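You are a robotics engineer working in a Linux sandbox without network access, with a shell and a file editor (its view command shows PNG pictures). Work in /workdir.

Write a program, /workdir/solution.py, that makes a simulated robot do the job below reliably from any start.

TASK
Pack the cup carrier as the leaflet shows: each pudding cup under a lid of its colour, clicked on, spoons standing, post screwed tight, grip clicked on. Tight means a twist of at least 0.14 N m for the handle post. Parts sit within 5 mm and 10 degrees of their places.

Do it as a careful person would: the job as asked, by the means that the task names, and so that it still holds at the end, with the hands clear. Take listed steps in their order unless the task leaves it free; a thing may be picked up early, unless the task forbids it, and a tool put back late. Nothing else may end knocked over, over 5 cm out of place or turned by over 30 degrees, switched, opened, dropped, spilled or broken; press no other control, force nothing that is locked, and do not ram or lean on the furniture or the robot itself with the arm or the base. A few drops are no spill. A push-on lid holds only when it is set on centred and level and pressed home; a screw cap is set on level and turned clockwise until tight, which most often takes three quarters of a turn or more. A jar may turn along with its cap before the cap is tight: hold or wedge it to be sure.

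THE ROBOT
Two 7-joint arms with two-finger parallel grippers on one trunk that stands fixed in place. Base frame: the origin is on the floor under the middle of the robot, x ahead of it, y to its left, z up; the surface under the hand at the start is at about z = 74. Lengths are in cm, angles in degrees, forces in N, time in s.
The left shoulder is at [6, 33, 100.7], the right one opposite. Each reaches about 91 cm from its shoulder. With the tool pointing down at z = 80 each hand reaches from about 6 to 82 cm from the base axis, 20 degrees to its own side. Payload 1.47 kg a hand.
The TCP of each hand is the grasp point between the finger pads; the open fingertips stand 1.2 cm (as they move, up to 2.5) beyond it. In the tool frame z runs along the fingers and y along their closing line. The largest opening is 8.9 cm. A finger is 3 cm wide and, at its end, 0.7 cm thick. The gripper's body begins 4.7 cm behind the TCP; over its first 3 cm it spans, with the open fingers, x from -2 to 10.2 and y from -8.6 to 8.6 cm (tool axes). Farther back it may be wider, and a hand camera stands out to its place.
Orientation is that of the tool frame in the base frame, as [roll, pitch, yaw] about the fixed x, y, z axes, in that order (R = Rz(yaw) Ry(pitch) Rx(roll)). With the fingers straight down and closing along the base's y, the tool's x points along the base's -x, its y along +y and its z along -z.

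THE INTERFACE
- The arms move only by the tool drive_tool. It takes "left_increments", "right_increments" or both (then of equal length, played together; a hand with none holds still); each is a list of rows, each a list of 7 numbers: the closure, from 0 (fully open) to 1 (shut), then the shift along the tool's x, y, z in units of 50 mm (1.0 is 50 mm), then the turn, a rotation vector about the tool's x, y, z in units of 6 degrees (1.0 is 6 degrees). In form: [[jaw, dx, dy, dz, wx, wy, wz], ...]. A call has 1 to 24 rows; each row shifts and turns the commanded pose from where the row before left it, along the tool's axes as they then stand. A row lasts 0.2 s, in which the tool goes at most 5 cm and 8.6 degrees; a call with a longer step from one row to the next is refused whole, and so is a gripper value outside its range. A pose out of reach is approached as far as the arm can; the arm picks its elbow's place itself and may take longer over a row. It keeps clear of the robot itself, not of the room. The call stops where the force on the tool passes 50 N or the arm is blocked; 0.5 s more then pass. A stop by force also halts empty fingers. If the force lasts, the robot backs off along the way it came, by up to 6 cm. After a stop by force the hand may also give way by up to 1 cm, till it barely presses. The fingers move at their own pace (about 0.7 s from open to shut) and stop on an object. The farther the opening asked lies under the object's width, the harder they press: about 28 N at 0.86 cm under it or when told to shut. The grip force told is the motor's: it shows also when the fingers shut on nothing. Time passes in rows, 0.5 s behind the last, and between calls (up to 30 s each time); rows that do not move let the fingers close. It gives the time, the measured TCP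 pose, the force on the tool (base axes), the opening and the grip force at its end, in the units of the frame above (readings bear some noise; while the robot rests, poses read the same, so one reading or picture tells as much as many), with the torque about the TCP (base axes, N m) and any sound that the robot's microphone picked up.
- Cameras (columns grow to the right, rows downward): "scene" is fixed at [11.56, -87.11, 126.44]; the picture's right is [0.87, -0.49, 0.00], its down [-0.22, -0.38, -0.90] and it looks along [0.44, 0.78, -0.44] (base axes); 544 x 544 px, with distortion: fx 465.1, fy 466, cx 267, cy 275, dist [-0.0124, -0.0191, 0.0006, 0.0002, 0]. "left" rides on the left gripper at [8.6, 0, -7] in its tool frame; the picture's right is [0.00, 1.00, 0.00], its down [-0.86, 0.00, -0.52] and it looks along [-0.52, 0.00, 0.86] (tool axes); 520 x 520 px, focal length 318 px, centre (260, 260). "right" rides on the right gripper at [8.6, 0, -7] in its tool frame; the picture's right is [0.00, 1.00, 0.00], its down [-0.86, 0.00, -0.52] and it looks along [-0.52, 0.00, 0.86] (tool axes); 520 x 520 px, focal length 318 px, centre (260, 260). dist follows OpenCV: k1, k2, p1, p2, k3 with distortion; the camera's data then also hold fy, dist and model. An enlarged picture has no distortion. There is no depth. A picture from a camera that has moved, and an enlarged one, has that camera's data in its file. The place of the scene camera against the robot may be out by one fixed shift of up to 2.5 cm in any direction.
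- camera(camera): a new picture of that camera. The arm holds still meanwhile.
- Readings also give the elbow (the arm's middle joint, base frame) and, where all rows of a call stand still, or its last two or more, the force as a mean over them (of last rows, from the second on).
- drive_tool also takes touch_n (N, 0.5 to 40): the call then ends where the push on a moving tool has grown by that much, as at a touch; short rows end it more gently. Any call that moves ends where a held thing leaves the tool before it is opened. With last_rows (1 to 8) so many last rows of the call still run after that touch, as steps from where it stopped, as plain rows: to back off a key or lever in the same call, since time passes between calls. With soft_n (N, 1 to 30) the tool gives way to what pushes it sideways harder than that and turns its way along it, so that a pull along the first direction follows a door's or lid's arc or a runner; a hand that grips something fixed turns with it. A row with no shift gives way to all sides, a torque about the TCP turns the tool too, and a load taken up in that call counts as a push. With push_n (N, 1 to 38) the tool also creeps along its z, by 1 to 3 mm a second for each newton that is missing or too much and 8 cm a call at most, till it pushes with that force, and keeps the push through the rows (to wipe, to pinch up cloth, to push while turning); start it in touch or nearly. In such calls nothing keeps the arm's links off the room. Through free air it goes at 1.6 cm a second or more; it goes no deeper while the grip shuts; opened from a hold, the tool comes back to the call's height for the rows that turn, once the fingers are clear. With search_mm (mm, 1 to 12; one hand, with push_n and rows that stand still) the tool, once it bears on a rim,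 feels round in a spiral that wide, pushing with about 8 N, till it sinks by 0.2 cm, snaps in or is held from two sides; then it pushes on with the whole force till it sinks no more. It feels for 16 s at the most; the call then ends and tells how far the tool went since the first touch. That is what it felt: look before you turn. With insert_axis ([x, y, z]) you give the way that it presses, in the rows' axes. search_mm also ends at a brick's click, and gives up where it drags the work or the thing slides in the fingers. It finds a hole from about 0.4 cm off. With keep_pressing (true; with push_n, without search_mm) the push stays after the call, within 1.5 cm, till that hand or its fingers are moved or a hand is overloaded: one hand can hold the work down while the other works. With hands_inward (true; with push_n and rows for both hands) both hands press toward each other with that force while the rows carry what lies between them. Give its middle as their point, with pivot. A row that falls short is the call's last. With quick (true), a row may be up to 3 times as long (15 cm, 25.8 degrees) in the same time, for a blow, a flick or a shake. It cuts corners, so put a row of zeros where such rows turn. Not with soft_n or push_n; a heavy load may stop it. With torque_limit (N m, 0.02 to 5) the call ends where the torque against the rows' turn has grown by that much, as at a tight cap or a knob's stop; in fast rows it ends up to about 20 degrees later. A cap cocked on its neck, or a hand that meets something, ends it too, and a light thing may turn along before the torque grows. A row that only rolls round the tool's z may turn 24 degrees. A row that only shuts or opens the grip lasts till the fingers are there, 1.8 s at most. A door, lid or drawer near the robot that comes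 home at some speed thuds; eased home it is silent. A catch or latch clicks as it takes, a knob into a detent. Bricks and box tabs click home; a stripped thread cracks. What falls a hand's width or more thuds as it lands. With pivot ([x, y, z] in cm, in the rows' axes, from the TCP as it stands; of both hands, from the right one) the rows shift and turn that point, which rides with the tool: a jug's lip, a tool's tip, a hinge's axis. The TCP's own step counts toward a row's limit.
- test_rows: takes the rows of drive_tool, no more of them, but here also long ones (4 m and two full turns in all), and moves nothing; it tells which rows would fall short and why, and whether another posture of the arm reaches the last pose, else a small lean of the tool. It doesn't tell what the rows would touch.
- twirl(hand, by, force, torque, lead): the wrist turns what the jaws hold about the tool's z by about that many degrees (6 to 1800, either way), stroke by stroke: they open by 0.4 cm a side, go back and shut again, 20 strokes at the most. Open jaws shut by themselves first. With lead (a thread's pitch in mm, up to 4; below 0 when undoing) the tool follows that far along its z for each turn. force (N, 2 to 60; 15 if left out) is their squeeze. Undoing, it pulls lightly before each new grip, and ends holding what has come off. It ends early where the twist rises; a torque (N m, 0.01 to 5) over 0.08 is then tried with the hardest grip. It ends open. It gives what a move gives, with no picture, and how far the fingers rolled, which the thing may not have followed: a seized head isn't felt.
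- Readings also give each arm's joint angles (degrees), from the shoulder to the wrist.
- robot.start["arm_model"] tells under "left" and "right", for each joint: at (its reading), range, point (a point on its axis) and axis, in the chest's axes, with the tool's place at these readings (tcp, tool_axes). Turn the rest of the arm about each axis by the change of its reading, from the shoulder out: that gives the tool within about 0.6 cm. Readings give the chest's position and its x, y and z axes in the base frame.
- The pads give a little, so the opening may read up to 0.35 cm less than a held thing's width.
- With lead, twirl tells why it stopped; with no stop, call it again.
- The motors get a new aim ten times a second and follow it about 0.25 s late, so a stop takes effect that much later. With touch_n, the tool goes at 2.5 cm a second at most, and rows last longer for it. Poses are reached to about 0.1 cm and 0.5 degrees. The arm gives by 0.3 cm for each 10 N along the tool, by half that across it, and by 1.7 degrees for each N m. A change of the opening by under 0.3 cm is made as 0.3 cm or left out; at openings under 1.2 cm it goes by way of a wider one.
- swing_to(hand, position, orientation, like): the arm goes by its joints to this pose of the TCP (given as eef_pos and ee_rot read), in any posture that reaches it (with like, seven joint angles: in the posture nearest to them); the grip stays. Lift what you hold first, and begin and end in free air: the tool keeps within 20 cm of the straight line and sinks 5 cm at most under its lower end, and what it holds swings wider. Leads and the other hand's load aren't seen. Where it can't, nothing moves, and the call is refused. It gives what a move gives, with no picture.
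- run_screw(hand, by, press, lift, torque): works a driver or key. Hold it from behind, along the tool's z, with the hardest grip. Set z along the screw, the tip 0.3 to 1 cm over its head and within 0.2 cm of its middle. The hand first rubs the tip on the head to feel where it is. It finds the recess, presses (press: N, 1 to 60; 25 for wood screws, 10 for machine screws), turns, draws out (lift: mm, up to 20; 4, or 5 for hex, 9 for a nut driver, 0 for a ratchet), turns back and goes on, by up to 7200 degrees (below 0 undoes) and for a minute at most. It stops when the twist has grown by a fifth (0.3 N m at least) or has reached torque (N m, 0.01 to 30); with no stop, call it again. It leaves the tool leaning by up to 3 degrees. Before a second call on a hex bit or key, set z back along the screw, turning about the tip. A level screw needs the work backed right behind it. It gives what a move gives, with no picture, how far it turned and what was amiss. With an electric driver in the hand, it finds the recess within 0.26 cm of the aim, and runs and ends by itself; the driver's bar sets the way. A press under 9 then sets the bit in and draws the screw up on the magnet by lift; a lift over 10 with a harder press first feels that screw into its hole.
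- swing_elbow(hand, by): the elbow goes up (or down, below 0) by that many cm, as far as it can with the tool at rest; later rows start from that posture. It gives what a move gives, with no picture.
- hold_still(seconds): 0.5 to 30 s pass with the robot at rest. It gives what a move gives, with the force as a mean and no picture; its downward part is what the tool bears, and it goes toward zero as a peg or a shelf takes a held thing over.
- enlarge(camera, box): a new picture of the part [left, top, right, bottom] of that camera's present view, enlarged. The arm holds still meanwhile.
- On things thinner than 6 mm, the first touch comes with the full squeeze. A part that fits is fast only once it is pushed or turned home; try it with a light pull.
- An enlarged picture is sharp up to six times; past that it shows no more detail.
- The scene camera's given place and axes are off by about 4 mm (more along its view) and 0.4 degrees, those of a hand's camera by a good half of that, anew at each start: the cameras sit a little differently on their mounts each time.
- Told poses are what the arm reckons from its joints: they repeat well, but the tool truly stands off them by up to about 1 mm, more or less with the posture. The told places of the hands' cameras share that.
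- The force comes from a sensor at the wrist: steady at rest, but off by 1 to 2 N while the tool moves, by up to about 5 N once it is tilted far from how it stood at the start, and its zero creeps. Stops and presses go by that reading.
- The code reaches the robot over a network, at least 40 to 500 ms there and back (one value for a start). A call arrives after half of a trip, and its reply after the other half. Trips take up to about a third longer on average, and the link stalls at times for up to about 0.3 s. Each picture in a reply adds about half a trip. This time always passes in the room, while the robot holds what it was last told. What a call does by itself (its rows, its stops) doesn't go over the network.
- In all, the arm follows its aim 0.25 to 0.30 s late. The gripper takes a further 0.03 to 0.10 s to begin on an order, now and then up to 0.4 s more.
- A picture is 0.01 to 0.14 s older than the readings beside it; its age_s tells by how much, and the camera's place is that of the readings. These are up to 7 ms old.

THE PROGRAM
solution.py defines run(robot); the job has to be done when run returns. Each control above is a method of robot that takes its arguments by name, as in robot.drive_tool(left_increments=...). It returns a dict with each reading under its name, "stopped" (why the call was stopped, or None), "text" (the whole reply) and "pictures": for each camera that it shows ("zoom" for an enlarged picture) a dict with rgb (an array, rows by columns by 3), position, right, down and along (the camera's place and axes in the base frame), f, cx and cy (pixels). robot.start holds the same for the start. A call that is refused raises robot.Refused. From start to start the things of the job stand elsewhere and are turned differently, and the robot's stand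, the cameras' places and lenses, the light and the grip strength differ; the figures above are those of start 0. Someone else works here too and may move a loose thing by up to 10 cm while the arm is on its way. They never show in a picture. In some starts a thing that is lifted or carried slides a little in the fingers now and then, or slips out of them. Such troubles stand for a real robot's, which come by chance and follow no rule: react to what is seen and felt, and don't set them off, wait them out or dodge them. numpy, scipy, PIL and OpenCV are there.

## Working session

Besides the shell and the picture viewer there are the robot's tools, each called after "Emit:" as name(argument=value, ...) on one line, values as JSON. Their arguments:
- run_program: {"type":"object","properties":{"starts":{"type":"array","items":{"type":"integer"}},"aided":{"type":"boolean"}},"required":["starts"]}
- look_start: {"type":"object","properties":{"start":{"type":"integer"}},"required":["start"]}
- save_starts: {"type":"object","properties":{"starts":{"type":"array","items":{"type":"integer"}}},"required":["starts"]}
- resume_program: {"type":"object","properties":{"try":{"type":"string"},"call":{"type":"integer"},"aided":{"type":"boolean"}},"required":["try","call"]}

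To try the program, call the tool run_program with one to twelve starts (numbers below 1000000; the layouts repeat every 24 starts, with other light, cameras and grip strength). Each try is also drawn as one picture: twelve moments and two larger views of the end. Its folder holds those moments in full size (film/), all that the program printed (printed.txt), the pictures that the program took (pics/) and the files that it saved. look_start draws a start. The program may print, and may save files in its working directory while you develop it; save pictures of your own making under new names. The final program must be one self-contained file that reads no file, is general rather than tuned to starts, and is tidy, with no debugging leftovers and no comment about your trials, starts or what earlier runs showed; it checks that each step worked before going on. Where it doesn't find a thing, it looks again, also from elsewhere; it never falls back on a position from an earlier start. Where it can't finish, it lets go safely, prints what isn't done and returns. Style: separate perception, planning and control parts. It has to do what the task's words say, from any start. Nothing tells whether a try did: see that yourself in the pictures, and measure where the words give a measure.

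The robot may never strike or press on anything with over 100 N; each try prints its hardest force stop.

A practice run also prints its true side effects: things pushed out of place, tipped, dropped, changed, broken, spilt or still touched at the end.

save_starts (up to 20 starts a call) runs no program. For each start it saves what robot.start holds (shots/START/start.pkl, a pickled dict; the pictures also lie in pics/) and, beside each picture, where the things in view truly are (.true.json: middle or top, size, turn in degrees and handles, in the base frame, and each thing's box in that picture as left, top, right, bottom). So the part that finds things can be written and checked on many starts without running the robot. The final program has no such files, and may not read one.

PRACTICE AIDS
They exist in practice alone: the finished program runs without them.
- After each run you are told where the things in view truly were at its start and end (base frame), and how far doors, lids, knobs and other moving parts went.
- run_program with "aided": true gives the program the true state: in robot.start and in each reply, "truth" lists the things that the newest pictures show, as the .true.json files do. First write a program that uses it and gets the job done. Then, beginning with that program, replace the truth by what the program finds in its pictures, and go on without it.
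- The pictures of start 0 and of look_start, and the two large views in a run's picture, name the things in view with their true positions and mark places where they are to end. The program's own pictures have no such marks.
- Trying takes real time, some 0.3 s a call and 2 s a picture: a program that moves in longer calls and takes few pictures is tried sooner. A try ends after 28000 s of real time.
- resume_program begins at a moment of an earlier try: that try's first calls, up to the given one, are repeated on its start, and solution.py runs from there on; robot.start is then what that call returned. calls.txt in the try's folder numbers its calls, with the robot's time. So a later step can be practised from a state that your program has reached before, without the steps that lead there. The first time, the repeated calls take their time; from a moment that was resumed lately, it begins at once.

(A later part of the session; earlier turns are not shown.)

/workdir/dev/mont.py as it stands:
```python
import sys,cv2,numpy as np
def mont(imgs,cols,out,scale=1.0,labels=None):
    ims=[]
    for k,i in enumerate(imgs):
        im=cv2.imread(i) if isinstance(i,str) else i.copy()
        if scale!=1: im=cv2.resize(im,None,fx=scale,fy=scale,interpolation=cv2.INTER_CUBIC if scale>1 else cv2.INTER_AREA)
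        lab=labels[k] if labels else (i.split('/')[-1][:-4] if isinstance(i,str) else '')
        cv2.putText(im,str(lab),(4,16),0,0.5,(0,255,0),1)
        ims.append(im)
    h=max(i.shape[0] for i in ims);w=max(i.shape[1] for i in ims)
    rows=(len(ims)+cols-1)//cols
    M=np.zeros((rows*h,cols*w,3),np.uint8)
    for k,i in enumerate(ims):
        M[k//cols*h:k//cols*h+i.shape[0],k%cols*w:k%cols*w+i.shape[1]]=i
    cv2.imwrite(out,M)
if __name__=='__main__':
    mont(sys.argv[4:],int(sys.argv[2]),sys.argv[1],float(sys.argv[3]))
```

```bash
cd /workdir/dev; cat src/70_hand.py
```

```text
# ======================================================================================
# Control: one hand
# ======================================================================================

SQUEEZE = 0.9  # how far under a part's width the fingers are told to close


class Trouble(Exception):
    """A step did not go as planned."""


class NoWay(Trouble):
    """A hand cannot get to a pose."""


def thinned(start, poses, step):
    """As few of these poses as rows of this length allow."""
    kept = []
    for pose, after in zip(poses, poses[1:] + [None]):
        if after is None or np.greater((kept or [start])[-1].apart(after), (step, 8.2)).any():
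            kept.append(pose)
    return kept


class Hand:
    """An arm with its gripper and camera."""

    def __init__(self, robot, side):
        self.robot, self.side = robot, side
        self.arm = Arm(side, robot.start)
        self.read(robot.start)
        self.camera = Camera(robot.start["pictures"][side], self.pose)
        self.asked_opening, self.load = MAX_OPENING, None

    def read(self, reply):
        angles = reply[self.side + "_ee_rot"]
        self.pose = Pose(reply[self.side + "_eef_pos"], Rotation.from_euler("xyz", angles, degrees=True).as_matrix())
        self.opening = reply[self.side + "_grip_width"]
        self.force = np.array(reply[self.side + "_contact_force"])
        self.joints = reply[self.side + "_joint angles"]
        self.roll = self.arm.roll_sign * self.joints[6]
        self.stopped, self.text = reply.get("stopped"), reply.get("text", "")

    @property
    def twist(self):
        """How far the arm has drifted from the posture that the plans count on."""
        return max(abs(self.joints[2]), abs(self.roll - self.arm.posture(self.pose).roll))

    def look(self):
        """A view of the hand's camera, without its load."""
        view = self.look_at_load()
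        if self.load:
            view.hide(self.load.part.shape, self.pose @ self.load.pose)
        return view

    def look_at_load(self):
        picture = self.robot.camera(camera=self.side)["pictures"][self.side]
        return View(picture, self.camera, self.pose, round(self.opening, 1))

    def rows(self, poses, openings):
        changes = [before.inverse() @ pose for before, pose in zip([self.pose] + poses, poses)]
        return np.array([[1 - opening / MAX_OPENING, *change.p / 5, *turn_of(change.R) / 6]
                         for change, opening in zip(changes, openings)])

    def can_follow(self, poses):
        """Whether the arm would reach all these poses in turn, from its present posture."""
        poses = poses[::-math.ceil(len(poses) / 24)][::-1]
        rows = self.rows(poses, [self.asked_opening] * len(poses))
        return "fall short" not in self.robot.test_rows(**{self.side + "_increments": rows.tolist()})["text"]

    def drive(self, poses, openings=None, **options):
        """Runs one row for each pose, up to a stop."""
        openings = openings or [self.asked_opening] * len(poses)
        self.asked_opening = openings[-1]
        for rows in np.array_split(self.rows(poses, openings), math.ceil(len(poses) / 24)):
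            self.read(self.robot.drive_tool(**{self.side + "_increments": rows.tolist()}, **options))
            self.check_load()
            if "out of reach" in self.text and self.pose.apart(poses[-1])[0] > 0.5:
                raise NoWay(f"the {self.side} arm fell short")
            if self.stopped:
                if not options:
                    raise Trouble(f"the {self.side} arm was stopped")
                return

    def check_load(self):
        if self.load and ("left the tool" in self.text or self.opening < self.load.grasp.width - 0.65):
            part, self.load = self.load.part, None
            raise Trouble(f"the {part} slipped from the fingers")

    def follow(self, legs, opening):
        """Goes along the legs of a route; the fingers take their new opening once the first is behind."""
        poses, openings = [], []
        for i, leg in enumerate(legs):
            leg = thinned((poses or [self.pose])[-1], leg, 4.5 if i == 1 else 3.0)
            leg += leg[-1:] * (i < len(legs) - 1)
            poses += leg
            openings += [self.asked_opening if i == 0 and len(legs) > 1 else opening] * len(leg)
        self.drive(poses, openings)

    def untwist(self):
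        """Gives the arm the posture that the plans count on; the hand has to be in free air."""
        angles = Rotation.from_matrix(self.pose.R).as_euler("xyz", degrees=True)
        with suppress(self.robot.Refused):
            self.read(self.robot.swing_to(hand=self.side, position=self.pose.p.tolist(), orientation=angles.tolist(),
                                          like=[float(angle) for angle in self.arm.joints(self.pose)]))
        self.check_load()

    def move_to(self, goal, tolerance=0.3):
        """Goes straight to a pose, and again if the arm stays behind."""
        for _ in range(3):
            self.drive(thinned(self.pose, self.arm.sweep(self.pose, goal, roll=self.roll), 2.0))
            miss = goal.p - self.pose.p
            if max(np.linalg.norm(flat(miss)), abs(miss[2]) / 3) < tolerance and self.pose.apart(goal)[1] < 0.7:
                return

    def feel_to(self, goal, force=3.0, step=0.3):
        """Goes slowly to a pose or a touch; gives how far from the pose it ended."""
        way = unit(goal.p - self.pose.p)
        count = math.ceil(self.pose.apart(goal)[0] / step)
        self.drive([goal.moved(-way * step * k) if k < count - 1 else self.pose.moved(way * 0.1)
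                    for k in range(count - 1, -1, -1)] + [goal] * (count == 1), touch_n=force)
        return (goal.p - self.pose.p) @ way

    def set_opening(self, opening):
        self.drive([self.pose], [opening])

    def grip(self, width):
        """Closes the fingers on something of this width; tells whether it is there."""
        self.set_opening(max(0.0, width - SQUEEZE))
        return abs(self.opening - width) < 0.45

    def release(self):
        load, self.load = self.load, None
        load.part.pose = self.pose @ load.pose
        self.set_opening(load.grasp.opening)

    def push_down(self, force):
        """Pushes down by as far as the arm gives under this force, and eases off; tells whether something clicked."""
        way = -Z - 0.24 * toward(self.arm.azimuth(self.pose))
        depths = np.arange(0.2, 0.064 * force + 0.5, 0.2)
        self.drive([self.pose.moved(way * depth) for depth in depths], touch_n=force)
        clicked = "snap" in self.text
        if self.force[2] > 4:
            self.drive([self.pose.moved(-way * 0.055 * self.force[2])])
        return clicked or "snap" in self.text

    def work_in(self, force):
        """Feels round for the hole under the load and pushes it in; tells whether something clicked."""
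        self.drive([self.pose] * 2, push_n=force, search_mm=4, insert_axis=(self.pose.R.T @ -Z).tolist())
        return "snap" in self.text

    def twirl(self, angle, torque):
        """Screws in what the fingers hold and ends open; tells whether the twist reached the torque."""
        self.load = None
        self.read(self.robot.twirl(hand=self.side, by=angle, force=25, torque=torque, lead=1.0))
        self.asked_opening = min(MAX_OPENING, self.opening)
        return "rose to the torque" in self.text
```

```bash
cd /workdir/dev; cat src/80_task.py
```

```text
# ======================================================================================
# Control: the job
# ======================================================================================

TABLE_GUESS = 74.0
TIGHTENING_TORQUE = 0.2  # N m; the job asks for 0.14
MOST_TWIST = 40.0  # of an arm, before it is set right
MOST_TROUBLES = 10  # in a row, without a seat being filled
MOST_MOVES = 100


class GiveUp(Exception):
    """The job cannot be finished."""


class Packer:
    def __init__(self, robot):
        self.hands = [Hand(robot, "left"), Hand(robot, "right")]  # the one at work comes first
        self.left, self.right = self.hands
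        self.scene = Scene(upright((60.0, -8.0, TABLE_GUESS + BOARD_THICKNESS)))
        self.shunned = []  # hands and tool poses that have failed

    # ---------------------------------------------------------------- moving about

    def route(self, hand, goal, opening):
        load = hand.load
        return plan_route(hand.arm, Obstacles(self.scene, load and load.part), hand.pose, hand.roll, goal,
                          load.grasp.width if load else opening, load)

    def untwist(self, hand):
        """Lifts a hand into free air and sets its arm right there."""
        (x, y, z), side = hand.pose.p, hand.arm.sign
        height = self.scene.board_level + 22 + (hand.load.part.shape.height if hand.load else 0.0)
        goal = tool_pose((np.clip(x, 42, self.scene.board.p[0]), side * max(side * y, 10), max(z, height)),
                         heading_and_lean(hand.pose)[0])
        if hand.arm.strain(goal) > 0.4:
            goal = tool_pose(goal.p, hand.arm.azimuth(goal))
        legs = self.route(hand, hand.arm.pulled_in(goal), hand.asked_opening)
        if legs:
            with suppress(NoWay):
                hand.follow(legs, hand.asked_opening)
        if hand.pose.p[2] > height - 2 and hand.pose.p[0] < self.scene.board.p[0] + 4:
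            hand.untwist()

    def travel(self, hand, goal, opening=None, then=()):
        """Takes a hand to a pose from which it can go on to some others, after the other hand has made way."""
        if hand is not self.hands[0]:
            self.park(self.hands[0])
            self.hands.reverse()
        opening = hand.asked_opening if hand.load or opening is None else opening
        twisted = hand.twist > MOST_TWIST and not hand.load and hand.pose.apart(goal)[0] > 9
        for untwist in (True,) if twisted else (False, True):
            if untwist:
                self.untwist(hand)
            legs = self.route(hand, goal, opening)
            if legs and hand.can_follow(sum(legs, []) + list(then)):
                return hand.follow(legs, opening)
        self.shunned.append((hand, then[0] if then else goal))
        raise NoWay(f"there is no way there for the {hand.side} hand")

    def park(self, hand):
        self.travel(hand, tool_pose((38.0, 45.0 * hand.arm.sign, self.scene.table_level + 30), 0.0))

    def look_down(self, hand, spot):
        """A view straight down on a spot, from well above everything."""
        tool = hand.camera.aimed(flat(spot) + self.scene.board_level * Z, 0.0, -31.0, 42.0, -0.1)
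        with suppress(NoWay):
            self.travel(hand, hand.arm.pulled_in(tool), MAX_OPENING)
        return hand.look()

    def look_at(self, point, sides, elevation, distance=20.0, hands=None):
        """A view of a point from about one of these sides."""
        directions = [toward(side) + math.tan(math.radians(elevation)) * Z for side in sides]
        for _ in range(3):
            found = plan_viewpoint(hands or self.hands, Obstacles(self.scene), point, directions, distance,
                                   self.shunned)
            if found:
                with suppress(NoWay):
                    self.travel(*found, MAX_OPENING)
                    return found[0].look()
        return self.look_down(self.nearer_hand(point), point)

    def nearer_hand(self, point):
        return self.left if point[1] > 0 else self.right

    # ---------------------------------------------------------------- getting to know the table

    def search_carrier(self, hand, spots):
        for spot in spots:
            pose = find_carrier(self.scene, [self.look_down(hand, np.array(spot))])
            if pose:
                return pose
        raise GiveUp("the carrier is nowhere to be seen")

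    def feel_carrier_height(self, hand):
        """Sets the height of carrier and board by touching the rim of a ring."""
        rim = self.scene.carrier((RINGS[4][0] - 2.5, 0.0, RING_TOP))
        tool = backed(tool_pose(rim, self.scene.carrier.yaw), fingertip(0.0))
        self.travel(hand, tool.moved(4 * Z), 0.0)
        touched = hand.feel_to(tool.moved(-1.6 * Z), 2.5, 0.25) > 0.15
        rise = hand.pose.p[2] - tool.p[2]
        hand.move_to(tool.moved(5 * Z))
        if touched:
            self.scene.carrier = self.scene.board = self.scene.carrier.moved(rise * Z)
        return touched

    def overview(self, hand, rows=(3.0, -13.0), columns=(6.0, 22.0, 39.0)):
        """Views from above of this hand's side of the board."""
        spots = [self.scene.board((x, hand.arm.sign * y, 0.0))
                 for i, x in enumerate(rows) for y in columns[::-1 if i % 2 else 1]]
        return [self.look_down(hand, spot) for spot in spots if spot[1] * hand.arm.sign > -14]

    def get_bearings(self):
        """Finds the carrier, learns the cameras on it, and takes in the board, the leaflet and the parts."""
        scene = self.scene
        spots = [(x, y, 0.0) for x in (60, 48, 70) for y in (-8, -26, 10)]
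        for first in range(3):
            scene.carrier = scene.board = self.search_carrier(self.right, spots[first:] + spots[:first])
            if self.feel_carrier_height(self.right):
                break
        else:
            raise GiveUp("the carrier could not be felt where it was seen")
        views, slanted = [], []
        for hand in (self.right, self.left):
            ahead = bearing(scene.carrier.p - hand.arm.shoulder)
            slanted += [self.look_at(scene.carrier.p, [ahead + twist], 62, 29, [hand]) for twist in (-115, 0, 115)]
            views += self.overview(hand)
        for _ in range(2):
            scene.carrier = scene.board = calibrate(slanted + views, scene.carrier)
        find_board(scene, views)
        self.read_leaflet(views)
        self.survey(views)
        scene.rack = [upright(spoon.pose.p) for spoon in scene.loose(SPOONS) if spoon.standing]
        scene.holders = scene.rack + [upright(post.pose.p) for post in scene.loose(POSTS) if post.standing]

    def read_leaflet(self, views):
        scene = self.scene
        for y in (-15.0, 0.0, -28.0, 12.0):
            scene.leaflet = find_leaflet(scene, views)
            pattern = scene.leaflet and read_pattern(scene, views)
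            if pattern and all(pattern.count(colour) == 2 for colour in FLAVOURS):
                scene.seats = seats_for(pattern)
                return
            views = views + [self.look_down(self.right, scene.board((8.0, y, 0.0)))]
        raise GiveUp("the leaflet could not be read")

    def views_of_carrier(self):
        middle = self.scene.carrier.p + 3 * Z
        ahead = bearing(middle - self.hands[0].arm.shoulder)
        return [self.look_at(middle, [ahead + twist], 68, 30) for twist in (-90, 90)]

    def close_views(self, point):
        ahead = bearing(point - self.nearer_hand(point).arm.shoulder)
        return [self.look_at(point, [ahead + twist], 64) for twist in (-100, 100)]

    def survey(self, views=None):
        """Brings the scene up to date; takes closer looks at doubtful parts and wider ones for missing parts."""
        scene = self.scene
        if views is None:
            views = sum((self.overview(hand) for hand in list(self.hands)), [])
            self.locate_carrier(views)
        known = list(scene.parts)
        update_parts(scene, views)
        if not scene.is_complete():
            views += self.views_of_carrier()
            update_parts(scene, views)
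        if not scene.is_complete():
            views += sum((self.overview(hand, (14.0, -20.0), (4.0, 30.0, 52.0)) for hand in list(self.hands)), [])
            update_parts(scene, views)
        for part in [part for part in scene.parts if part not in known and is_doubtful(scene, part)]:
            find_again(scene, part, self.close_views(part.middle) + views)
        for spot in [] if scene.is_complete() else sharp_spots(scene, views, 3):
            if not scene.is_complete():
                close = self.close_views(spot) + views
                find_parts(scene, close, spot)
                add_colourless(scene, close, spot)

    def locate_carrier(self, views):
        """Brings the carrier's pose up to date; tells whether it was about where it had been."""
        scene, hand = self.scene, self.hands[0]
        pose = track_carrier(scene, views, hand.load and hand.load.part)
        if pose is None:
            spots = [scene.carrier.p + shift for shift in (0, -8 * X, 10 * Y, -10 * Y, 6 * X)]
            pose = self.search_carrier(hand, spots)
        moved = pose.apart(scene.carrier)[0] > 1.0
        scene.move_carrier(pose)
        return not moved

    def face_label(self, cup):
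        """Looks at a standing cup from where an edge of its label seems to be, until one is seen squarely."""
        for sides in ((1, -1), (1, -1), (1,), (-1,)):
            if not cup.label_read:
                sides = [cup.pose.yaw + 180 + side * (LABEL_HALF_WIDTH - 10) for side in sides]
                view = self.look_at(cup.middle, sides, 42)
                if not track(self.scene, cup, [view]):
                    raise Trouble(f"the {cup} is not where it was")
                read_label(self.scene, cup, [view])
        cup.label_read = True

    # ---------------------------------------------------------------- moving a part

    def pick(self, move):
        """Takes hold of a part and lifts it; tells whether it was where the move was planned for."""
        part, hand, grasp, _ = move
        planned, standoff, lift = part.pose, grasp.standoff(part.shape), (part.kind.entry + 1.5) * Z
        tool = planned @ grasp.hold
        self.travel(hand, backed(tool, standoff), grasp.opening, [tool, tool.moved(lift)])
        if not track(self.scene, part, [hand.look()]):
            self.scene.forget(part)
            raise Trouble(f"the {part} is not where it was")
        if np.greater(part.pose.apart(planned), (0.7, 8.0)).any():
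            return False
        tool = part.pose @ grasp.hold
        hand.move_to(backed(tool, standoff - 0.6), 0.1)
        reached = hand.feel_to(tool, 4.0, 0.5) < 0.4
        if reached and hand.stopped:
            hand.drive([backed(hand.pose, 0.15)])
        if not (reached and hand.grip(grasp.width)):
            self.shunned.append((hand, tool))
            hand.set_opening(grasp.opening)
            hand.move_to(backed(tool, standoff))
            self.scene.forget(part)
            raise Trouble(f"the fingers did not get round the {part}")
        self.scene.unseat(part)
        hand.load = Load(part, grasp.hold.inverse().moved(hand.pose.inverse()(tool.p) * (1, 0, 1)), grasp)
        hand.move_to(hand.pose.moved(lift), 0.5)
        return True

    def sight(self, hand, goal):
        """Sees the load and its seat in one picture; gives the pose for the part as it is now known."""
        scene, part = self.scene, hand.load.part
        for _ in range(3):
            pose = goal.pose if not goal.seat else self.goal_in_seat(goal)
            above = (pose @ hand.load.pose.inverse()).moved((goal.entry + 1.5) * Z)
            mark = pose(lathe((min(part.shape.radius, 2.6), goal.entry), (0.8, goal.entry), sides=12))
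            self.travel(hand, plan_sighting(hand, Obstacles(scene, part), above, mark) or above)
            view = hand.look_at_load()
            held = locate_load(hand.load, view)
            if held is None:
                raise Trouble(f"the {part} has shifted in the fingers")
            hand.load = hand.load._replace(pose=held)
            view.hide(part.shape, hand.pose @ held)
            if not goal.seat:
                return pose
            if self.locate_carrier([view]):
                base = goal.seat.base and goal.seat.base.part
                if base and not track(scene, base, [view], part):
                    raise Trouble(f"the {base} is not in its seat")
                return self.goal_in_seat(goal)
        raise Trouble("the carrier does not stay in its place")

    def goal_in_seat(self, goal):
        seat = self.scene.seat_pose(goal.seat)
        yaw = min(goal.seat.kind.turns, key=lambda yaw: abs(wrap(seat.yaw + yaw - goal.pose.yaw)))
        return seat @ upright((0, 0, 0), yaw)

    def lower(self, hand, goal):
        """Brings the load to its goal, lowers it until it bears and presses it on; tells whether it clicked."""
        part, hover = hand.load.part, (goal.entry + 1.5) * Z
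        for attempt, nudge in enumerate((0.0 * X, 0.0 * X, 0.2 * X, -0.2 * X, 0.2 * Y, -0.2 * Y)):
            tool = (self.sight(hand, goal) @ hand.load.pose.inverse()).moved(nudge)
            self.travel(hand, tool.moved(hover), then=[tool])
            hand.move_to(tool.moved((goal.entry + 0.5) * Z), 0.05)
            hand.feel_to(tool.moved(-(1.6 if goal.entry else 0.7) * Z))
            clicked = bool(goal.seat) and part.kind is GRIPS and hand.work_in(24.0)
            height = hand.pose.p[2] - tool.p[2]
            leeway = {"post": 0.9, "lid": 0.8 if attempt else 0.45}.get(part.kind.name, 0.45) if goal.entry else 1.2
            if clicked or height < leeway:
                return clicked or bool(goal.seat) and part.kind is LIDS and hand.push_down(22.0)
            slid = height - (goal.entry - 0.3)
            if part.kind is SPOONS and 0.2 < abs(slid) < 1.5:
                hand.load = hand.load._replace(pose=hand.load.pose @ upright(-slid * Z))
            hand.move_to(tool.moved(hover))
        self.shunned.append((hand, tool))
        raise Trouble(f"the {part} does not go down into its place")

    def let_go(self, hand, goal):
        """Opens the fingers; gives a pose in which they are clear of the part."""
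        part, _, grasp = hand.load
        hand.release()
        if goal.pose.tilt < 1:
            foot = goal.pose.p if part.kind is SPOONS else flat(part.pose.p) + goal.pose.p[2] * Z
            part.pose = upright(foot, part.pose.yaw)
        part.pose = comes_to_rest(self.scene, part.kind, part.pose)
        part.standing = part.pose.tilt < 1
        part.stops, part.is_hemmed_in = part.stops + (not goal.seat), False
        return backed(hand.pose, grasp.standoff(part.shape))

    def put_aside(self, hand):
        """Sets the load down wherever there is room, by touch alone."""
        part, held, _ = hand.load
        goal = plan_put_down(self.scene, hand, self.shunned)
        if goal is None:
            raise GiveUp(f"there is no room to put the {part} down")
        tool = goal.pose @ held.inverse()
        self.travel(hand, tool.moved(6 * Z), then=[tool])
        hand.feel_to(tool.moved(-0.7 * Z))
        hand.move_to(self.let_go(hand, goal))
        self.scene.forget(part)

    def slide(self, part, hand, tool, shift):
        """Slides a part along under the shut fingers, and finds it anew."""
        self.travel(hand, tool.moved(3 * Z), 0.0, [tool, tool.moved(shift)])
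        self.shunned.append((hand, tool))
        self.scene.forget(part)
        hand.move_to(tool.moved(Z), 0.1)
        if hand.feel_to(tool.moved(-0.7 * Z)) < 1.3:
            start = hand.pose.moved(-0.15 * Z)
            hand.drive([start.moved(t * shift) for t in np.linspace(0, 1, 15)], touch_n=15.0)
        hand.move_to(hand.pose.moved(3 * Z))
        self.survey()

    def carry_out(self, move):
        part, hand, grasp, goal = move
        if not self.pick(move):
            return
        seat, clicked = goal.seat, self.lower(hand, goal)
        clear = self.let_go(hand, goal)
        fast = True
        if part.kind is SPOONS and part.standing:
            fast = self.square_up(hand, part, grasp)
        if part.kind is POSTS and seat:
            fast = self.tighten(hand, part, grasp)
        hand.move_to(backed(hand.pose, grasp.standoff(part.shape)) if part.kind is POSTS else clear)
        view = hand.look()
        if seat:
            self.scene.fill(seat, part)
            seat.tries += 1
        if not (clicked or track(self.scene, part, [view])):
            self.scene.forget(part)
            raise Trouble(f"the {part} did not stay where it was put")
        if part.kind is CUPS and part.standing:
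            part.label_votes, part.label_read = 0.1 * part.label_votes, False
            read_label(self.scene, part, [view])
        if seat:
            try:
                fast = fast and self.finish(part, clicked)
            except Trouble:
                self.scene.unseat(part)
                raise
            if not fast:
                self.scene.unseat(part)
            elif part.kind is LIDS:
                self.scene.join(part)

    # ---------------------------------------------------------------- making a part fast

    def square_up(self, hand, spoon, grasp):
        """Turns a spoon's bowl square by pinching it flat; tells whether it is known to be square."""
        if grasp.height != SPOON_NECK:
            return grasp.height == SPOON_BOWL
        hand.move_to(hand.pose.moved(2 * Z))
        hand.set_opening(0.0)
        hand.set_opening(grasp.opening)
        spoon.pose = upright(spoon.pose.p, (hand.pose @ grasp.hold.inverse()).yaw)
        return True

    def tighten(self, hand, post, grasp):
        """Screws the post in until a second turn, too, meets the torque."""
        tool = (post.pose @ grasp.hold).moved(0.5 * Z)
        if np.greater(hand.pose.apart(tool), (0.5, 2.0)).any():
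            hand.move_to(tool, 0.1)
        tight = any(hand.twirl(720, TIGHTENING_TORQUE) for _ in range(4)) and hand.twirl(60, TIGHTENING_TORQUE)
        hand.set_opening(grasp.opening)
        return tight

    def press_home(self, part):
        """Presses on a lid or the grip with shut fingers, unless it sits cocked; tells whether it is home."""
        found = plan_press(self.hands, Obstacles(self.scene, part), part.pose(part.shape.height * Z))
        if not found:
            return False
        hand, tool = found
        self.travel(hand, tool.moved(2.5 * Z), 0.0, [tool])
        hand.feel_to(tool.moved(-0.8 * Z))
        height = hand.pose.p[2] - tool.p[2]
        home = -0.5 < height < 0.6 and (hand.push_down(37.0) or height < 0.05)
        hand.move_to(tool.moved(3 * Z))
        return home

    def finish(self, part, clicked):
        """Does and checks what a part needs once it is in its seat; tells whether it sits as it should."""
        seat = part.seat
        if seat.base and not clicked and not self.press_home(part):
            return False
        if part.kind is CUPS:
            self.face_label(part)
        wanted = self.scene.seat_pose(seat)
        turned = min(abs(wrap(part.pose.yaw - wanted.yaw - yaw)) for yaw in part.kind.turns)
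        if part.kind.turns is not ANY_TURN and turned > 4 + 1.5 * seat.tries and seat.tries < 4:
            return False
        return clicked or np.linalg.norm(flat(part.pose.p - wanted.p)) < 0.5

    # ---------------------------------------------------------------- the whole

    def next_move(self):
        for cup in self.scene.loose(CUPS):
            if cup.standing:
                self.face_label(cup)
        move = plan_move(self.scene, self.hands, self.shunned)
        if move is None:
            raise Trouble(f"no way is seen to bring the next {self.scene.undone()[0].kind.name} to its seat")
        return move

    def recover(self):
        hand = self.hands[0]
        if hand.load:
            self.put_aside(hand)
        self.survey()

    def pack(self):
        self.get_bearings()
        scene = self.scene
        troubles, upset, fewest = 0, False, len(scene.undone())
        for _ in range(MOST_MOVES):
            try:
                if upset:
                    self.recover()
                upset = False
                if not scene.undone():
                    self.check_carrier()
                    return
                move = self.next_move()
                if isinstance(move, Slide):
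                    self.slide(*move)
                else:
                    self.carry_out(move)
                if len(scene.undone()) < fewest:
                    troubles, fewest = 0, len(scene.undone())
            except Trouble as trouble:
                print(f"Looking again: {trouble}.")
                troubles, upset = troubles + 1, True
                if troubles > MOST_TROUBLES:
                    break
        raise GiveUp("too much went wrong")

    def check_carrier(self):
        """A last look at the packed carrier from two sides."""
        views = self.views_of_carrier()
        self.locate_carrier(views)
        drop_missing(self.scene, views)
        if self.scene.undone():
            raise Trouble("a part has left its seat")

    def withdraw(self):
        """Lets go of any load where it is safe and takes the hand away from the work."""
        hand = self.hands[0]
        for step in (self.put_aside, self.put_aside, self.park):
            try:
                if hand.load or step == self.park:
                    step(hand)
            except (Trouble, GiveUp) as trouble:
                print(f"While withdrawing: {trouble}.")


def run(robot):
    packer = Packer(robot)
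    try:
        packer.pack()
    except (GiveUp, Trouble, robot.Refused) as reason:
        left = "; ".join(map(str, packer.scene.undone())) if packer.scene.seats else "all of it"
        print(f"Stopped: {reason}. Not done: {left}.")
    else:
        print("The carrier is packed.")
    packer.withdraw()
```

```bash
cd /workdir/dev; cat debug.py stress.py; cat lib.py td.py; cat /tmp/c.py 2>/dev/null | head -80
```

```text
# ---- development harness (not part of the final file)
import pickle as _pk, sys as _sys, time as _time, traceback as _tb, re as _re
STEPS=(CUPS,LIDS,SPOONS,POSTS,GRIPS)
np.set_printoptions(suppress=True,precision=2,linewidth=200)
class _Rec:
    def __init__(s,robot):
        s._r=robot; s.start=robot.start; s.Refused=robot.Refused; s.n=0; s.truth=None; s.clock=0
        s._f=None if ('replay' in _G) else open('calls.pkl','wb')
        if s._f: _pk.dump({**robot.start,'pictures':{c:{a:b for a,b in p.items() if a!='rgb'} for c,p in robot.start['pictures'].items()}},s._f)
    def __getattr__(s,name):
        def call(**k):
            r=getattr(s._r,name)(**k); s.n+=1
            if r.get('truth') and 'pictures' in r and r['pictures']: s.truth=r['truth']
            s.clock=r.get('clock',s.clock)
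            if s._f:
                q={a:b for a,b in r.items() if a in('pictures','stopped','clock') or a.startswith(('left_','right_')) or a=='truth' and name=='camera'}; q['text']='\n'.join(l for l in r['text'].split('\n') if not l.startswith(('left_','right_','chest','clock','truth','  ','{','[')))[:600]
                if q.get('pictures'): q['pictures']={c:{a:b for a,b in p.items() if a!='rgb'} for c,p in q['pictures'].items()}
                _pk.dump((name,{a:(np.float16(b) if 'incr' in a else b) for a,b in k.items()},q),s._f); s._f.flush()
            if name not in('camera','test_rows'):
                t=[l for l in r['text'].split('\n') if l.startswith(('heard','stopped','fingers','row')) or 'reach' in l or 'short' in l]
                t=[l for l in t if 'as much as was asked' not in l]
                if t: _log('    !',' | '.join(t)[:230])
            return r
        return call
_G={}
def _log(*a):
    if 'f' in _G: print('%4d'%_G['r'].n,*a,file=_G['f'],flush=True)
def _true(part,pose):
    T=_G['r'].truth
    if not T: return ''
    m=pose(part.shape.middle); c=[t for t in T if t['name'].split()[-1]==part.kind.name]
    if not c: return ''
    t=min(c,key=lambda t:np.linalg.norm(m-t['centre']))
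    if np.linalg.norm(m-t['centre'])>4: return ' [no truth]'
    return ' [err %s tilt %d yawerr %d]'%((m-t['centre']).round(2),t['tilt'],wrap(pose.yaw-t['yaw']-90))
def _P(part): return '%s%s t%.0f y%.0f s%.2f%s'%(part,part.middle.round(1),part.pose.tilt,part.pose.yaw,part.score,'' if part.standing else ' LYING')
def _wrap(owner,name,after):
    f=owner[name] if isinstance(owner,dict) else getattr(owner,name)
    def g(*a,**k):
        t=_time.process_time(); pre=[getattr(x,'pose',None) for x in a]; r=f(*a,**k); after(r,_time.process_time()-t,pre,*a,**k); return r
    owner.__setitem__(name,g) if isinstance(owner,dict) else setattr(owner,name,g)
def _mv(m,t,pre,*a):
    if not m: return _log('PLAN none %.0fs'%t)
    if isinstance(m,Slide): return _log('PLAN slide',_P(m.part),m.hand.side,m.shift.round(1),'%.0fs'%t)
    a,b=m.part.pose@m.grasp.hold,m.goal.pose@m.grasp.hold; h=lambda T:'h%.0f l%.0f'%(heading_and_lean(T)[0],heading_and_lean(T)[1][1])
    _log('PLAN',_P(m.part),m.hand.side,'w%.1f/%.1f c%.1f'%m.grasp[1:4],h(a),'->',m.goal.seat or 'stop %s t%.0f'%(m.goal.pose.p.round(0),m.goal.pose.tilt),h(b),'%.0fs clock %d'%(t,_G['r'].clock))
_g=globals()
_wrap(_g,'plan_move',_mv)
_wrap(_g,'track',lambda r,t,pre,sc,p,*a:_log('  track',_P(p),'moved',(p.pose.p-pre[1].p).round(2),'' if r else 'FAILED',_true(p,p.pose)))
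def _ll(r,t,pre,load,view):
    e=Evidence(Model(load.part.shape,load.part.colour),[view]); c=load.part.shape.middle
    if r is None: return _log('  load NOT SEEN')
    _log('  load shift',(r(c)-load.pose(c)).round(2),'rot',turn_of(r.R@load.pose.R.T).round(1),'s%.2f n%d'%e.match(view.tool@r,1.5),_true(load.part,view.tool@r))
_wrap(_g,'locate_load',_ll)
_wrap(_g,'track_carrier',lambda r,t,pre,sc,v,h=None:_log('  carrier',*((r.p.round(2),'y%.1f'%r.yaw,'s%.2f n%d'%Evidence(CARRIER_MODEL,v,sc.things(h)[1:]).match(r,1.5)) if r else ('LOST',))))
_wrap(_g,'calibrate',lambda r,t,pre,v,c:_log('calibrated',r.p,'y%.1f'%r.yaw,*[(c.correction.p.round(2),turn_of(c.correction.R).round(2)) for c in dict.fromkeys(x.camera for x in v)]))
_wrap(_g,'read_label',lambda r,t,pre,sc,c,v:len(v)==1 and _log('  label y%.0f'%c.pose.yaw,_true(c,c.pose)))
_wrap(Hand,'feel_to',lambda r,t,pre,h,g,*a:_log('  feel short %.2f lateral'%r,(h.pose.p-g.p)[:2].round(2),'F',h.force))
def _sv(r,t,pre,s,*a):
    sc=s.scene; _log('SURVEY',[sum(p.kind is K for p in sc.parts) for K in STEPS],'seated',sum(bool(p.seat) for p in sc.parts),'%.0fs'%t,'; '.join(_P(p) for p in sc.parts if not p.seat and (not p.standing or p.kind is GRIPS)))
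_wrap(Packer,'survey',_sv)
_wrap(Hand,'untwist',lambda r,t,pre,h:_log('  untwist',h.side,'-> %.0f'%h.twist))
_wrap(Hand,'can_follow',lambda r,t,pre,h,p:r or _log('  cannot follow',h.side,'twist %.0f'%h.twist))
_wrap(Packer,'press_home',lambda r,t,pre,s,p:_log('  press_home',r))
_wrap(Packer,'finish',lambda r,t,pre,s,p,c:_log('  finish',r,'off',(p.pose.p-s.scene.seat_pose(p.seat).p).round(2)))
_wrap(Scene,'forget',lambda r,t,pre,s,p:_sys._getframe(2).f_code.co_name!='join' and _log('  forget',_P(p)))
def _pp(p): return None if p is None else tuple(p.p.tolist()+turn_of(p.R).tolist())
def _state():
    P=_G['packer']; sc=P.scene
    return dict(carrier=_pp(sc.carrier),board=_pp(sc.board),low=sc.board_low.copy(),high=sc.board_high.copy(),leaflet=_pp(sc.leaflet),holders=[_pp(h) for h in sc.holders],rack=len(sc.rack),
        pattern=_G.setdefault("pat",[s.colour for s in sc.seats[:6]]) if sc.seats else [],cams={h.side:_pp(h.camera.correction) for h in P.hands},first=P.hands[0].side,
        parts=[('lidded' if p.kind is LIDDED_CUPS else p.kind.name,p.colour,_pp(p.pose),p.standing,_G.setdefault("seats",list(sc.seats)).index(p.seat) if p.seat else None,p.label_read) for p in sc.parts])
def _enc(x):
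    if isinstance(x,View): return ('view',x.n)
    if isinstance(x,Load): return ('load',_enc(x.part),_pp(x.pose),(_pp(x.grasp.hold),)+tuple(x.grasp[1:]))
    if isinstance(x,Part): return ('part',_G['packer'].scene.parts.index(x))
    if isinstance(x,Scene): return ('scene',)
    if isinstance(x,Hand): return ('hand',x.side)
    if isinstance(x,Pose): return ('pose',_pp(x))
    if isinstance(x,(list,tuple)): return ('list',[_enc(y) for y in x])
    return ('raw',x)
def _snap(name):
    f=_g[name]
    def g(*a,**k):
        if _G['r']._f:
            try:
                with open('snaps.pkl','ab') as o: _pk.dump((name,_G['r'].n,_state(),[_enc(x) for x in a]),o)
            except Exception as e: _log('snap failed',name,repr(e))
        return f(*a,**k)
    _g[name]=g
for _n in ('track','locate_load','track_carrier','read_label','update_parts','plan_move','calibrate','find_parts','drop_missing','find_board','plan_put_down','find_again'): _snap(_n)
_look=Hand.look_at_load
def _l(s): v=_look(s); v.n=_G['r'].n; return v
Hand.look_at_load=_l
_init=Packer.__init__
def _i(s,robot): _G['packer']=s; _init(s,robot)
Packer.__init__=_i
_run=run
def run(robot,log='log.txt'):
    _G['r']=_Rec(robot); _G['f']=open(log,'w'); out=_sys.stdout; t=_time.time()
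    class Tee:
        def write(s,x):
            if x.strip(): _log('PRINT',x.strip())
            if x.startswith(('Stopped','The carrier','While')): out.write(x[:200]+'\n')
        def flush(s): pass
    _sys.stdout=Tee()
    try: _run(_G['r'])
    except Exception:
        _log('CRASH',_tb.format_exc()); out.write('crash '+_tb.format_exc()[-200:])
        if ('replay' in _G): raise
    finally:
        _sys.stdout=out; _G['r']._f and _G['r']._f.close(); _log('END clock',_G['r'].clock,'real %.0f cpu %.0f'%(_time.time()-t,_time.process_time()))

# ---- stress harness: lets go of loads on purpose
_rng=np.random.default_rng(); _DROP=dict(cup=0.04,lid=0.17,spoon=0.25,post=0.5,grip=0.5); _left=dict(cup=1,lid=2,spoon=2,post=1,grip=1)
_follow=Hand.follow
def _f(s,legs,opening):
    k=s.load and s.load.part.kind.name
    if k and len(legs)==3 and s.pose.apart(legs[-1][-1])[0]>10 and _left[k] and _rng.random()<_DROP[k]:
        _left[k]-=1; n=int(_rng.integers(0,len(legs[1])+1)); part=[l for l in (legs[0],legs[1][:n]) if l]
        _follow(s,part,opening); _log('DROP',s.load.part,(s.pose@s.load.pose).p.round(1))
        s.drive([s.pose],[min(MAX_OPENING,s.load.grasp.width+0.6)]) if False else None
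        p,w,s.load=s.load.part,s.load.grasp.width,None; s.set_opening(min(MAX_OPENING,w+0.8)); s.drive([s.pose]*3)
        raise Trouble(f'the {p} was dropped on purpose')
    return _follow(s,legs,opening)
Hand.follow=_f
_nm=Packer.next_move; _none=[0]
def _n(s):
    try: m=_nm(s); _none[0]=0; return m
    except Trouble as t:
        if 'no way is seen' in str(t):
            _none[0]+=1
            if _none[0]>=2:
                _none[0]=0; seat=s.scene.undone()[0]; _log('PRINT ABANDON',seat)
                s.scene.seats=[x for x in s.scene.seats if x is not seat and x.base is not seat]
                for p in s.scene.parts: p.is_hemmed_in=False
        raise
Packer.next_move=_n
import glob,sys,pickle,time,os
sys.path.insert(0,'/workdir/dev')
from mont import mont
for _f in sorted(glob.glob('/workdir/dev/src/*.py')): exec(compile(open(_f).read(),_f,'exec'))
STEPS=(CUPS,LIDS,SPOONS,POSTS,GRIPS)
np.set_printoptions(suppress=True,precision=2,linewidth=170)
from tools import loadpic
def draw(view,items,scale=2,crop=None,free=False):
    im=cv2.resize(view.raw[:,:,::-1],None,fx=scale,fy=scale,interpolation=cv2.INTER_CUBIC)
    if free:
        cs,_=cv2.findContours(cv2.resize(view.free.astype('u1'),None,fx=scale,fy=scale,interpolation=0),1,1); cv2.drawContours(im,cs,-1,(255,128,0),1)
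    for m,p in items:
        if (p.p-view.pose.p)@view.pose.axis<3: continue
        for u,v in view.project(p(m.edges(p,view)[0])):
            if abs(u)+abs(v)<3000: cv2.circle(im,(int(((u+.5)*scale-.5)*16),int(((v+.5)*scale-.5)*16)),11,(0,255,0) if m.tint!='teal' else (0,0,255),-1,16,4)
    if crop is not None:
        P,r=crop; u,v=(view.project(P)*scale).astype(int); r=int(r*scale); im=cv2.copyMakeBorder(im,r,r,r,r,0); u=np.clip(u,0,int(520*scale));v=np.clip(v,0,int(520*scale)); im=im[v:v+2*r,u:u+2*r]
    return im
class FakeRobot:
    class Refused(Exception): pass
    def __init__(s,k): s.start=pickle.load(open('/workdir/shots/%d/start.pkl'%k,'rb'))
def _load(f):
    out=[]
    if os.path.exists(f):
        with open(f,'rb') as o:
            while True:
                try: out.append(pickle.load(o))
                except Exception: break
    return out
class Run:
    def __init__(s,name):
        s.dir=sorted(glob.glob('/workdir/runs/'+name))[-1]; s.name=s.dir.split('/')[-1]; s.calls=_load(s.dir+'/calls.pkl'); s.start=s.calls[0]; s.snaps=_load(s.dir+'/snaps.pkl')
        for c,p in s.start['pictures'].items(): p['rgb']=cv2.imread('%s/pics/000_%s.png'%(s.dir,c))[:,:,::-1].copy()
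        s.packer=Packer(s); s.hands={h.side:h for h in s.packer.hands}
    def view(s,n):
        name,k,r=s.calls[n]; side=k['camera']; h=s.hands[side]
        h.read(next((c[2] for c in s.calls[n:0:-1] if c[0]!='camera' and side+'_eef_pos' in c[2]),s.start))
        pic=dict(r['pictures'][side]); pic['rgb']=cv2.imread(picfile(s.dir,n))[:,:,::-1].copy()
        v=View(pic,h.camera,h.pose,round(h.opening,1)); v.n=n; return v
    def shots(s,a=1,b=9999): return [n for n,c in enumerate(s.calls) if n and c[0]=='camera' and a<=n<=b]
    def truth(s,n,part,pose=None):
        T=[t for t in s.calls[n][2].get('truth') or [] if t['name'].split()[-1]==part.kind.name]; m=(pose or part.pose)(part.shape.middle)
        t=min(T,key=lambda t:np.linalg.norm(m-t['centre'])) if T else None
        return t if t and np.linalg.norm(m-t['centre'])<3 else None
    def restore(s,snap):
        name,n,st,args=snap; P=lambda x:x and Pose(x[:3],turn(x[3:])); sc=Scene(P(st['carrier'])); sc.board=P(st['board']); sc.board_low,sc.board_high=st['low'].copy(),st['high'].copy(); sc.leaflet=P(st['leaflet'])
        sc.holders=[P(h) for h in st['holders']]; sc.rack=sc.holders[:st['rack']]; sc.seats=seats_for(st['pattern']) if st['pattern'] else []
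        for side,c in st['cams'].items(): s.hands[side].camera.correction=P(c)
        for k,c,p,standing,seat,lr in st['parts']:
            part=Part(LIDDED_CUPS if k=='lidded' else next(K for K in STEPS if K.name==k),c,P(p),standing); part.label_read=lr; sc.parts.append(part)
            if seat is not None: sc.fill(sc.seats[seat],part)
        def dec(x):
            t=x[0]
            return s.view(x[1]) if t=='view' else Load(dec(x[1]),P(x[2]),Grasp(P(x[3][0]),*x[3][1:])) if t=='load' else sc.parts[x[1]] if t=='part' else sc if t=='scene' else s.hands[x[1]] if t=='hand' else P(x[1]) if t=='pose' else [dec(y) for y in x[1]] if t=='list' else x[1]
        s.scene=s.packer.scene=sc; return [dec(a) for a in args]
    def find(s,name,n=None): return [x for x in s.snaps if x[0]==name and (n is None or x[1]==n)]

def fileview(d,n,hands,opening=8.89):
    f=picfile('/workdir/runs/'+d,n); h=hands['left' if 'left' in f else 'right']; v=View(loadpic(f),h.camera,None,opening); v.tool=v.told@h.camera.mount.inverse(); v.n=n; return v

def picfile(d,n):
    """the picture of call n"""
    cams=[int(l.split()[0]) for l in open(d+'/calls.txt') if l.split()[-1] in('camera','enlarge')]
    return sorted(glob.glob(d+'/pics/*.png'),key=lambda f:int(f.split('/')[-1].split('_')[0]))[3+cams.index(n)]
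def edit(f,*pairs):
    f='/workdir/dev/'+f; s=open(f).read()
    for a,b in zip(pairs[::2],pairs[1::2]):
        if isinstance(a,tuple):
            i=s.index(a[0]); j=s.index(a[1],i) if a[1] else len(s); s=s[:i]+b+s[j:]
        else:
            assert a in s,a; s=s.replace(a,b,1)
    open(f,'w').write(s)
def old(k):
    d=pickle.load(open('/workdir/runs/008_start%d/data.pkl'%k,'rb')); c=pickle.load(open('/workdir/dev/calib.pkl','rb'))[k]; H={h.side:h for h in Packer(FakeRobot(k)).hands}
    H['left'].camera.set_error(c[2]); H['right'].camera.set_error(c[3]); V=[View(s['pic'],H[s['side']].camera,Pose(s['p'],s['R']),round(s['w'],1)) for s in d['shots']]
    sc=Scene(Pose(c[0],c[1])); return sc,[V[i] for i in (0,1,2,6,7,8)]
"""offline planner test with dropped parts: td.py CASE..."""
from tp import *
def upto(k,nseats):
    sc=layout(k); P=Packer(FakeRobot(k))
    for s in sc.seats[:nseats]:
        c=[p for p in sc.loose() if s.takes(p)]; c.sort(key=lambda p:p.middle[1])
        p=c[0] if c else Part(s.kind,s.colour or ('teal' if s.kind is SPOONS else None),None,True)
        if not c: sc.parts.append(p)
        p.pose=sc.seat_pose(s); p.standing=True; sc.fill(s,p)
        if s.kind is LIDS: sc.join(p)
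    return sc,P
def drop(sc,K,xy,floor,R,colour=None):
    c=[p for p in sc.loose(K) if any(s.takes(p) for s in sc.undone())]
    p=c[0] if c else Part(K,next(s for s in sc.undone() if s.kind is K).colour or ('teal' if K is SPOONS else None),None,False)
    if not c: sc.parts.append(p)
    q=Pose((0,0,0),R); p.pose=q.moved(sc.carrier((*xy,floor))-flat(q(K.shape.middle))-K.shape.lowest(q)*Z); p.standing=False
    for o in sc.loose():
        if o is not p and contact(p,o)>0: sc.forget(o)
    return p
L=lambda yaw,t=90:turn(yaw*Z)@turn(t*Y)
CASES=dict(
 cup3=(3,5,CUPS,(19.3,29.7),-1.6,L(-8,84)), cup3b=(3,5,CUPS,(19.3,24),-1.6,L(90,84)), cup3c=(3,5,CUPS,(19.3,24),-1.6,L(180,84)),
 cupon=(2,2,CUPS,(-3,-4),2.8,L(40,84)), cupinv=(2,2,CUPS,(-3,22),0,L(40,180)),
 lid4=(8,8,LIDS,(0.1,4.7),0.8,L(0,0)), lid4b=(2,8,LIDS,(0,-4.1),0.8,L(0,0)), lidtop=(2,7,LIDS,(-1,-4),5.82,L(0,0)), lidinv=(2,7,LIDS,(-3,22),0,L(0,180)),
 lidinvtop=(2,7,LIDS,(-4.5,-4),5.82,L(0,180)), lidedge=(2,7,LIDS,(0,-8),0.8,L(0,85)), lidlean=(2,7,LIDS,(-9.5,0),0,L(180,55)),
 sp4=(4,14,SPOONS,(7.0,25.8),0,L(90)), spfree=(2,14,SPOONS,(-4,24),0,L(30)), spfree2=(0,14,SPOONS,(-4,24),0,L(200)), spx=(7,14,SPOONS,(0.8,4.0),0.8,L(180)),
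 spy=(7,14,SPOONS,(0.9,-4),0.8,L(90)), sptop=(7,14,SPOONS,(-1,4),6.8,L(40)), spside=(2,14,SPOONS,(-10.2,2),0,L(90)), spback=(2,14,SPOONS,(12,0),0,L(90)),
 post=(2,18,POSTS,(0,-25),0,L(30,87)), post2=(0,18,POSTS,(5,-22),0,L(200,87)), posttop=(2,18,POSTS,(-3,-4),6.8,L(70,87)),
 gripinv=(2,19,GRIPS,(0,-25),0,L(30,180)), griptop=(2,19,GRIPS,(-4,-4),6.8,L(10,90)),
)
for name in sys.argv[1:]:
    k,n,K,xy,fl,R=CASES[name]; sc,P=upto(k,n); p=drop(sc,K,xy,fl,R); T0=time.time()
    n,out=play(sc,P,lambda:p.seat or p not in sc.parts,True)
    print(name,'%d moves %.0fs'%(n,time.time()-T0),', '.join(out),flush=True)
from lib import *
FLIP=Pose((0,0,1.08),turn(180*Y))
def ring(views,pose,r,z,others):
    out=[]
    ev=Evidence(None,views,others)
    m=DrawnModel(LID,[circle_line((0,0),z,r,48,True)])
    for v in views:
        if np.linalg.norm(v.pose.p-pose.p)>33 or (pose.p-v.pose.p)@v.pose.axis<5: continue
        p,n=m.edges(pose,v); p=pose(p); s=ev.visible(v,p)
        if s.sum()<10: continue
        px=v.project(p[s]); L=np.log(v.channel('white')+5)
        st=np.arange(-2.5,2.6,0.5); pr=v.sample(L,px[:,None]+st[:,None]*n[s][:,None])
        out.append(np.abs(pr[:,3:]-pr[:,:-3]).max(1))
    return np.mean(np.minimum(np.concatenate(out),0.25)) if out else np.nan
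rows=[]
for d in sorted(glob.glob('/workdir/runs/02[35]_*')):
    R=Run(d.split('/')[-1]); k=0
    for sn in R.find('find_again'):
        st=sn[2]['parts'][sn[3][1][1]]
        if st[0]!='lid': continue
        k+=1
        if k>7: break
        try: sc,part,views=R.restore(sn)
        except Exception as e: continue
        views=views[:2]; t=R.truth(views[0].n,part) or R.truth(views[1].n,part)
        if not t: continue
        if part.pose.tilt>90: part.pose=part.pose@FLIP
        part.standing=False
        refine(part,Evidence(part.model,views,sc.things(part)),0.5,(8,6,4,3,2))
        o=sc.things(part); a=part.pose; b=a@FLIP
        rows.append((t['tilt']>90,d[-2:],sn[1],part.colour,round(a.tilt),round(t['tilt']),np.array([part.score,ring(views,a,2.02,1.58,o),ring(views,a,1.9,1.58,o),ring(views,b,2.55,0,o),ring(views,b,2.45,0,o)])))
for r in sorted(rows,key=lambda r:r[0])[::2]: print(*r)
```

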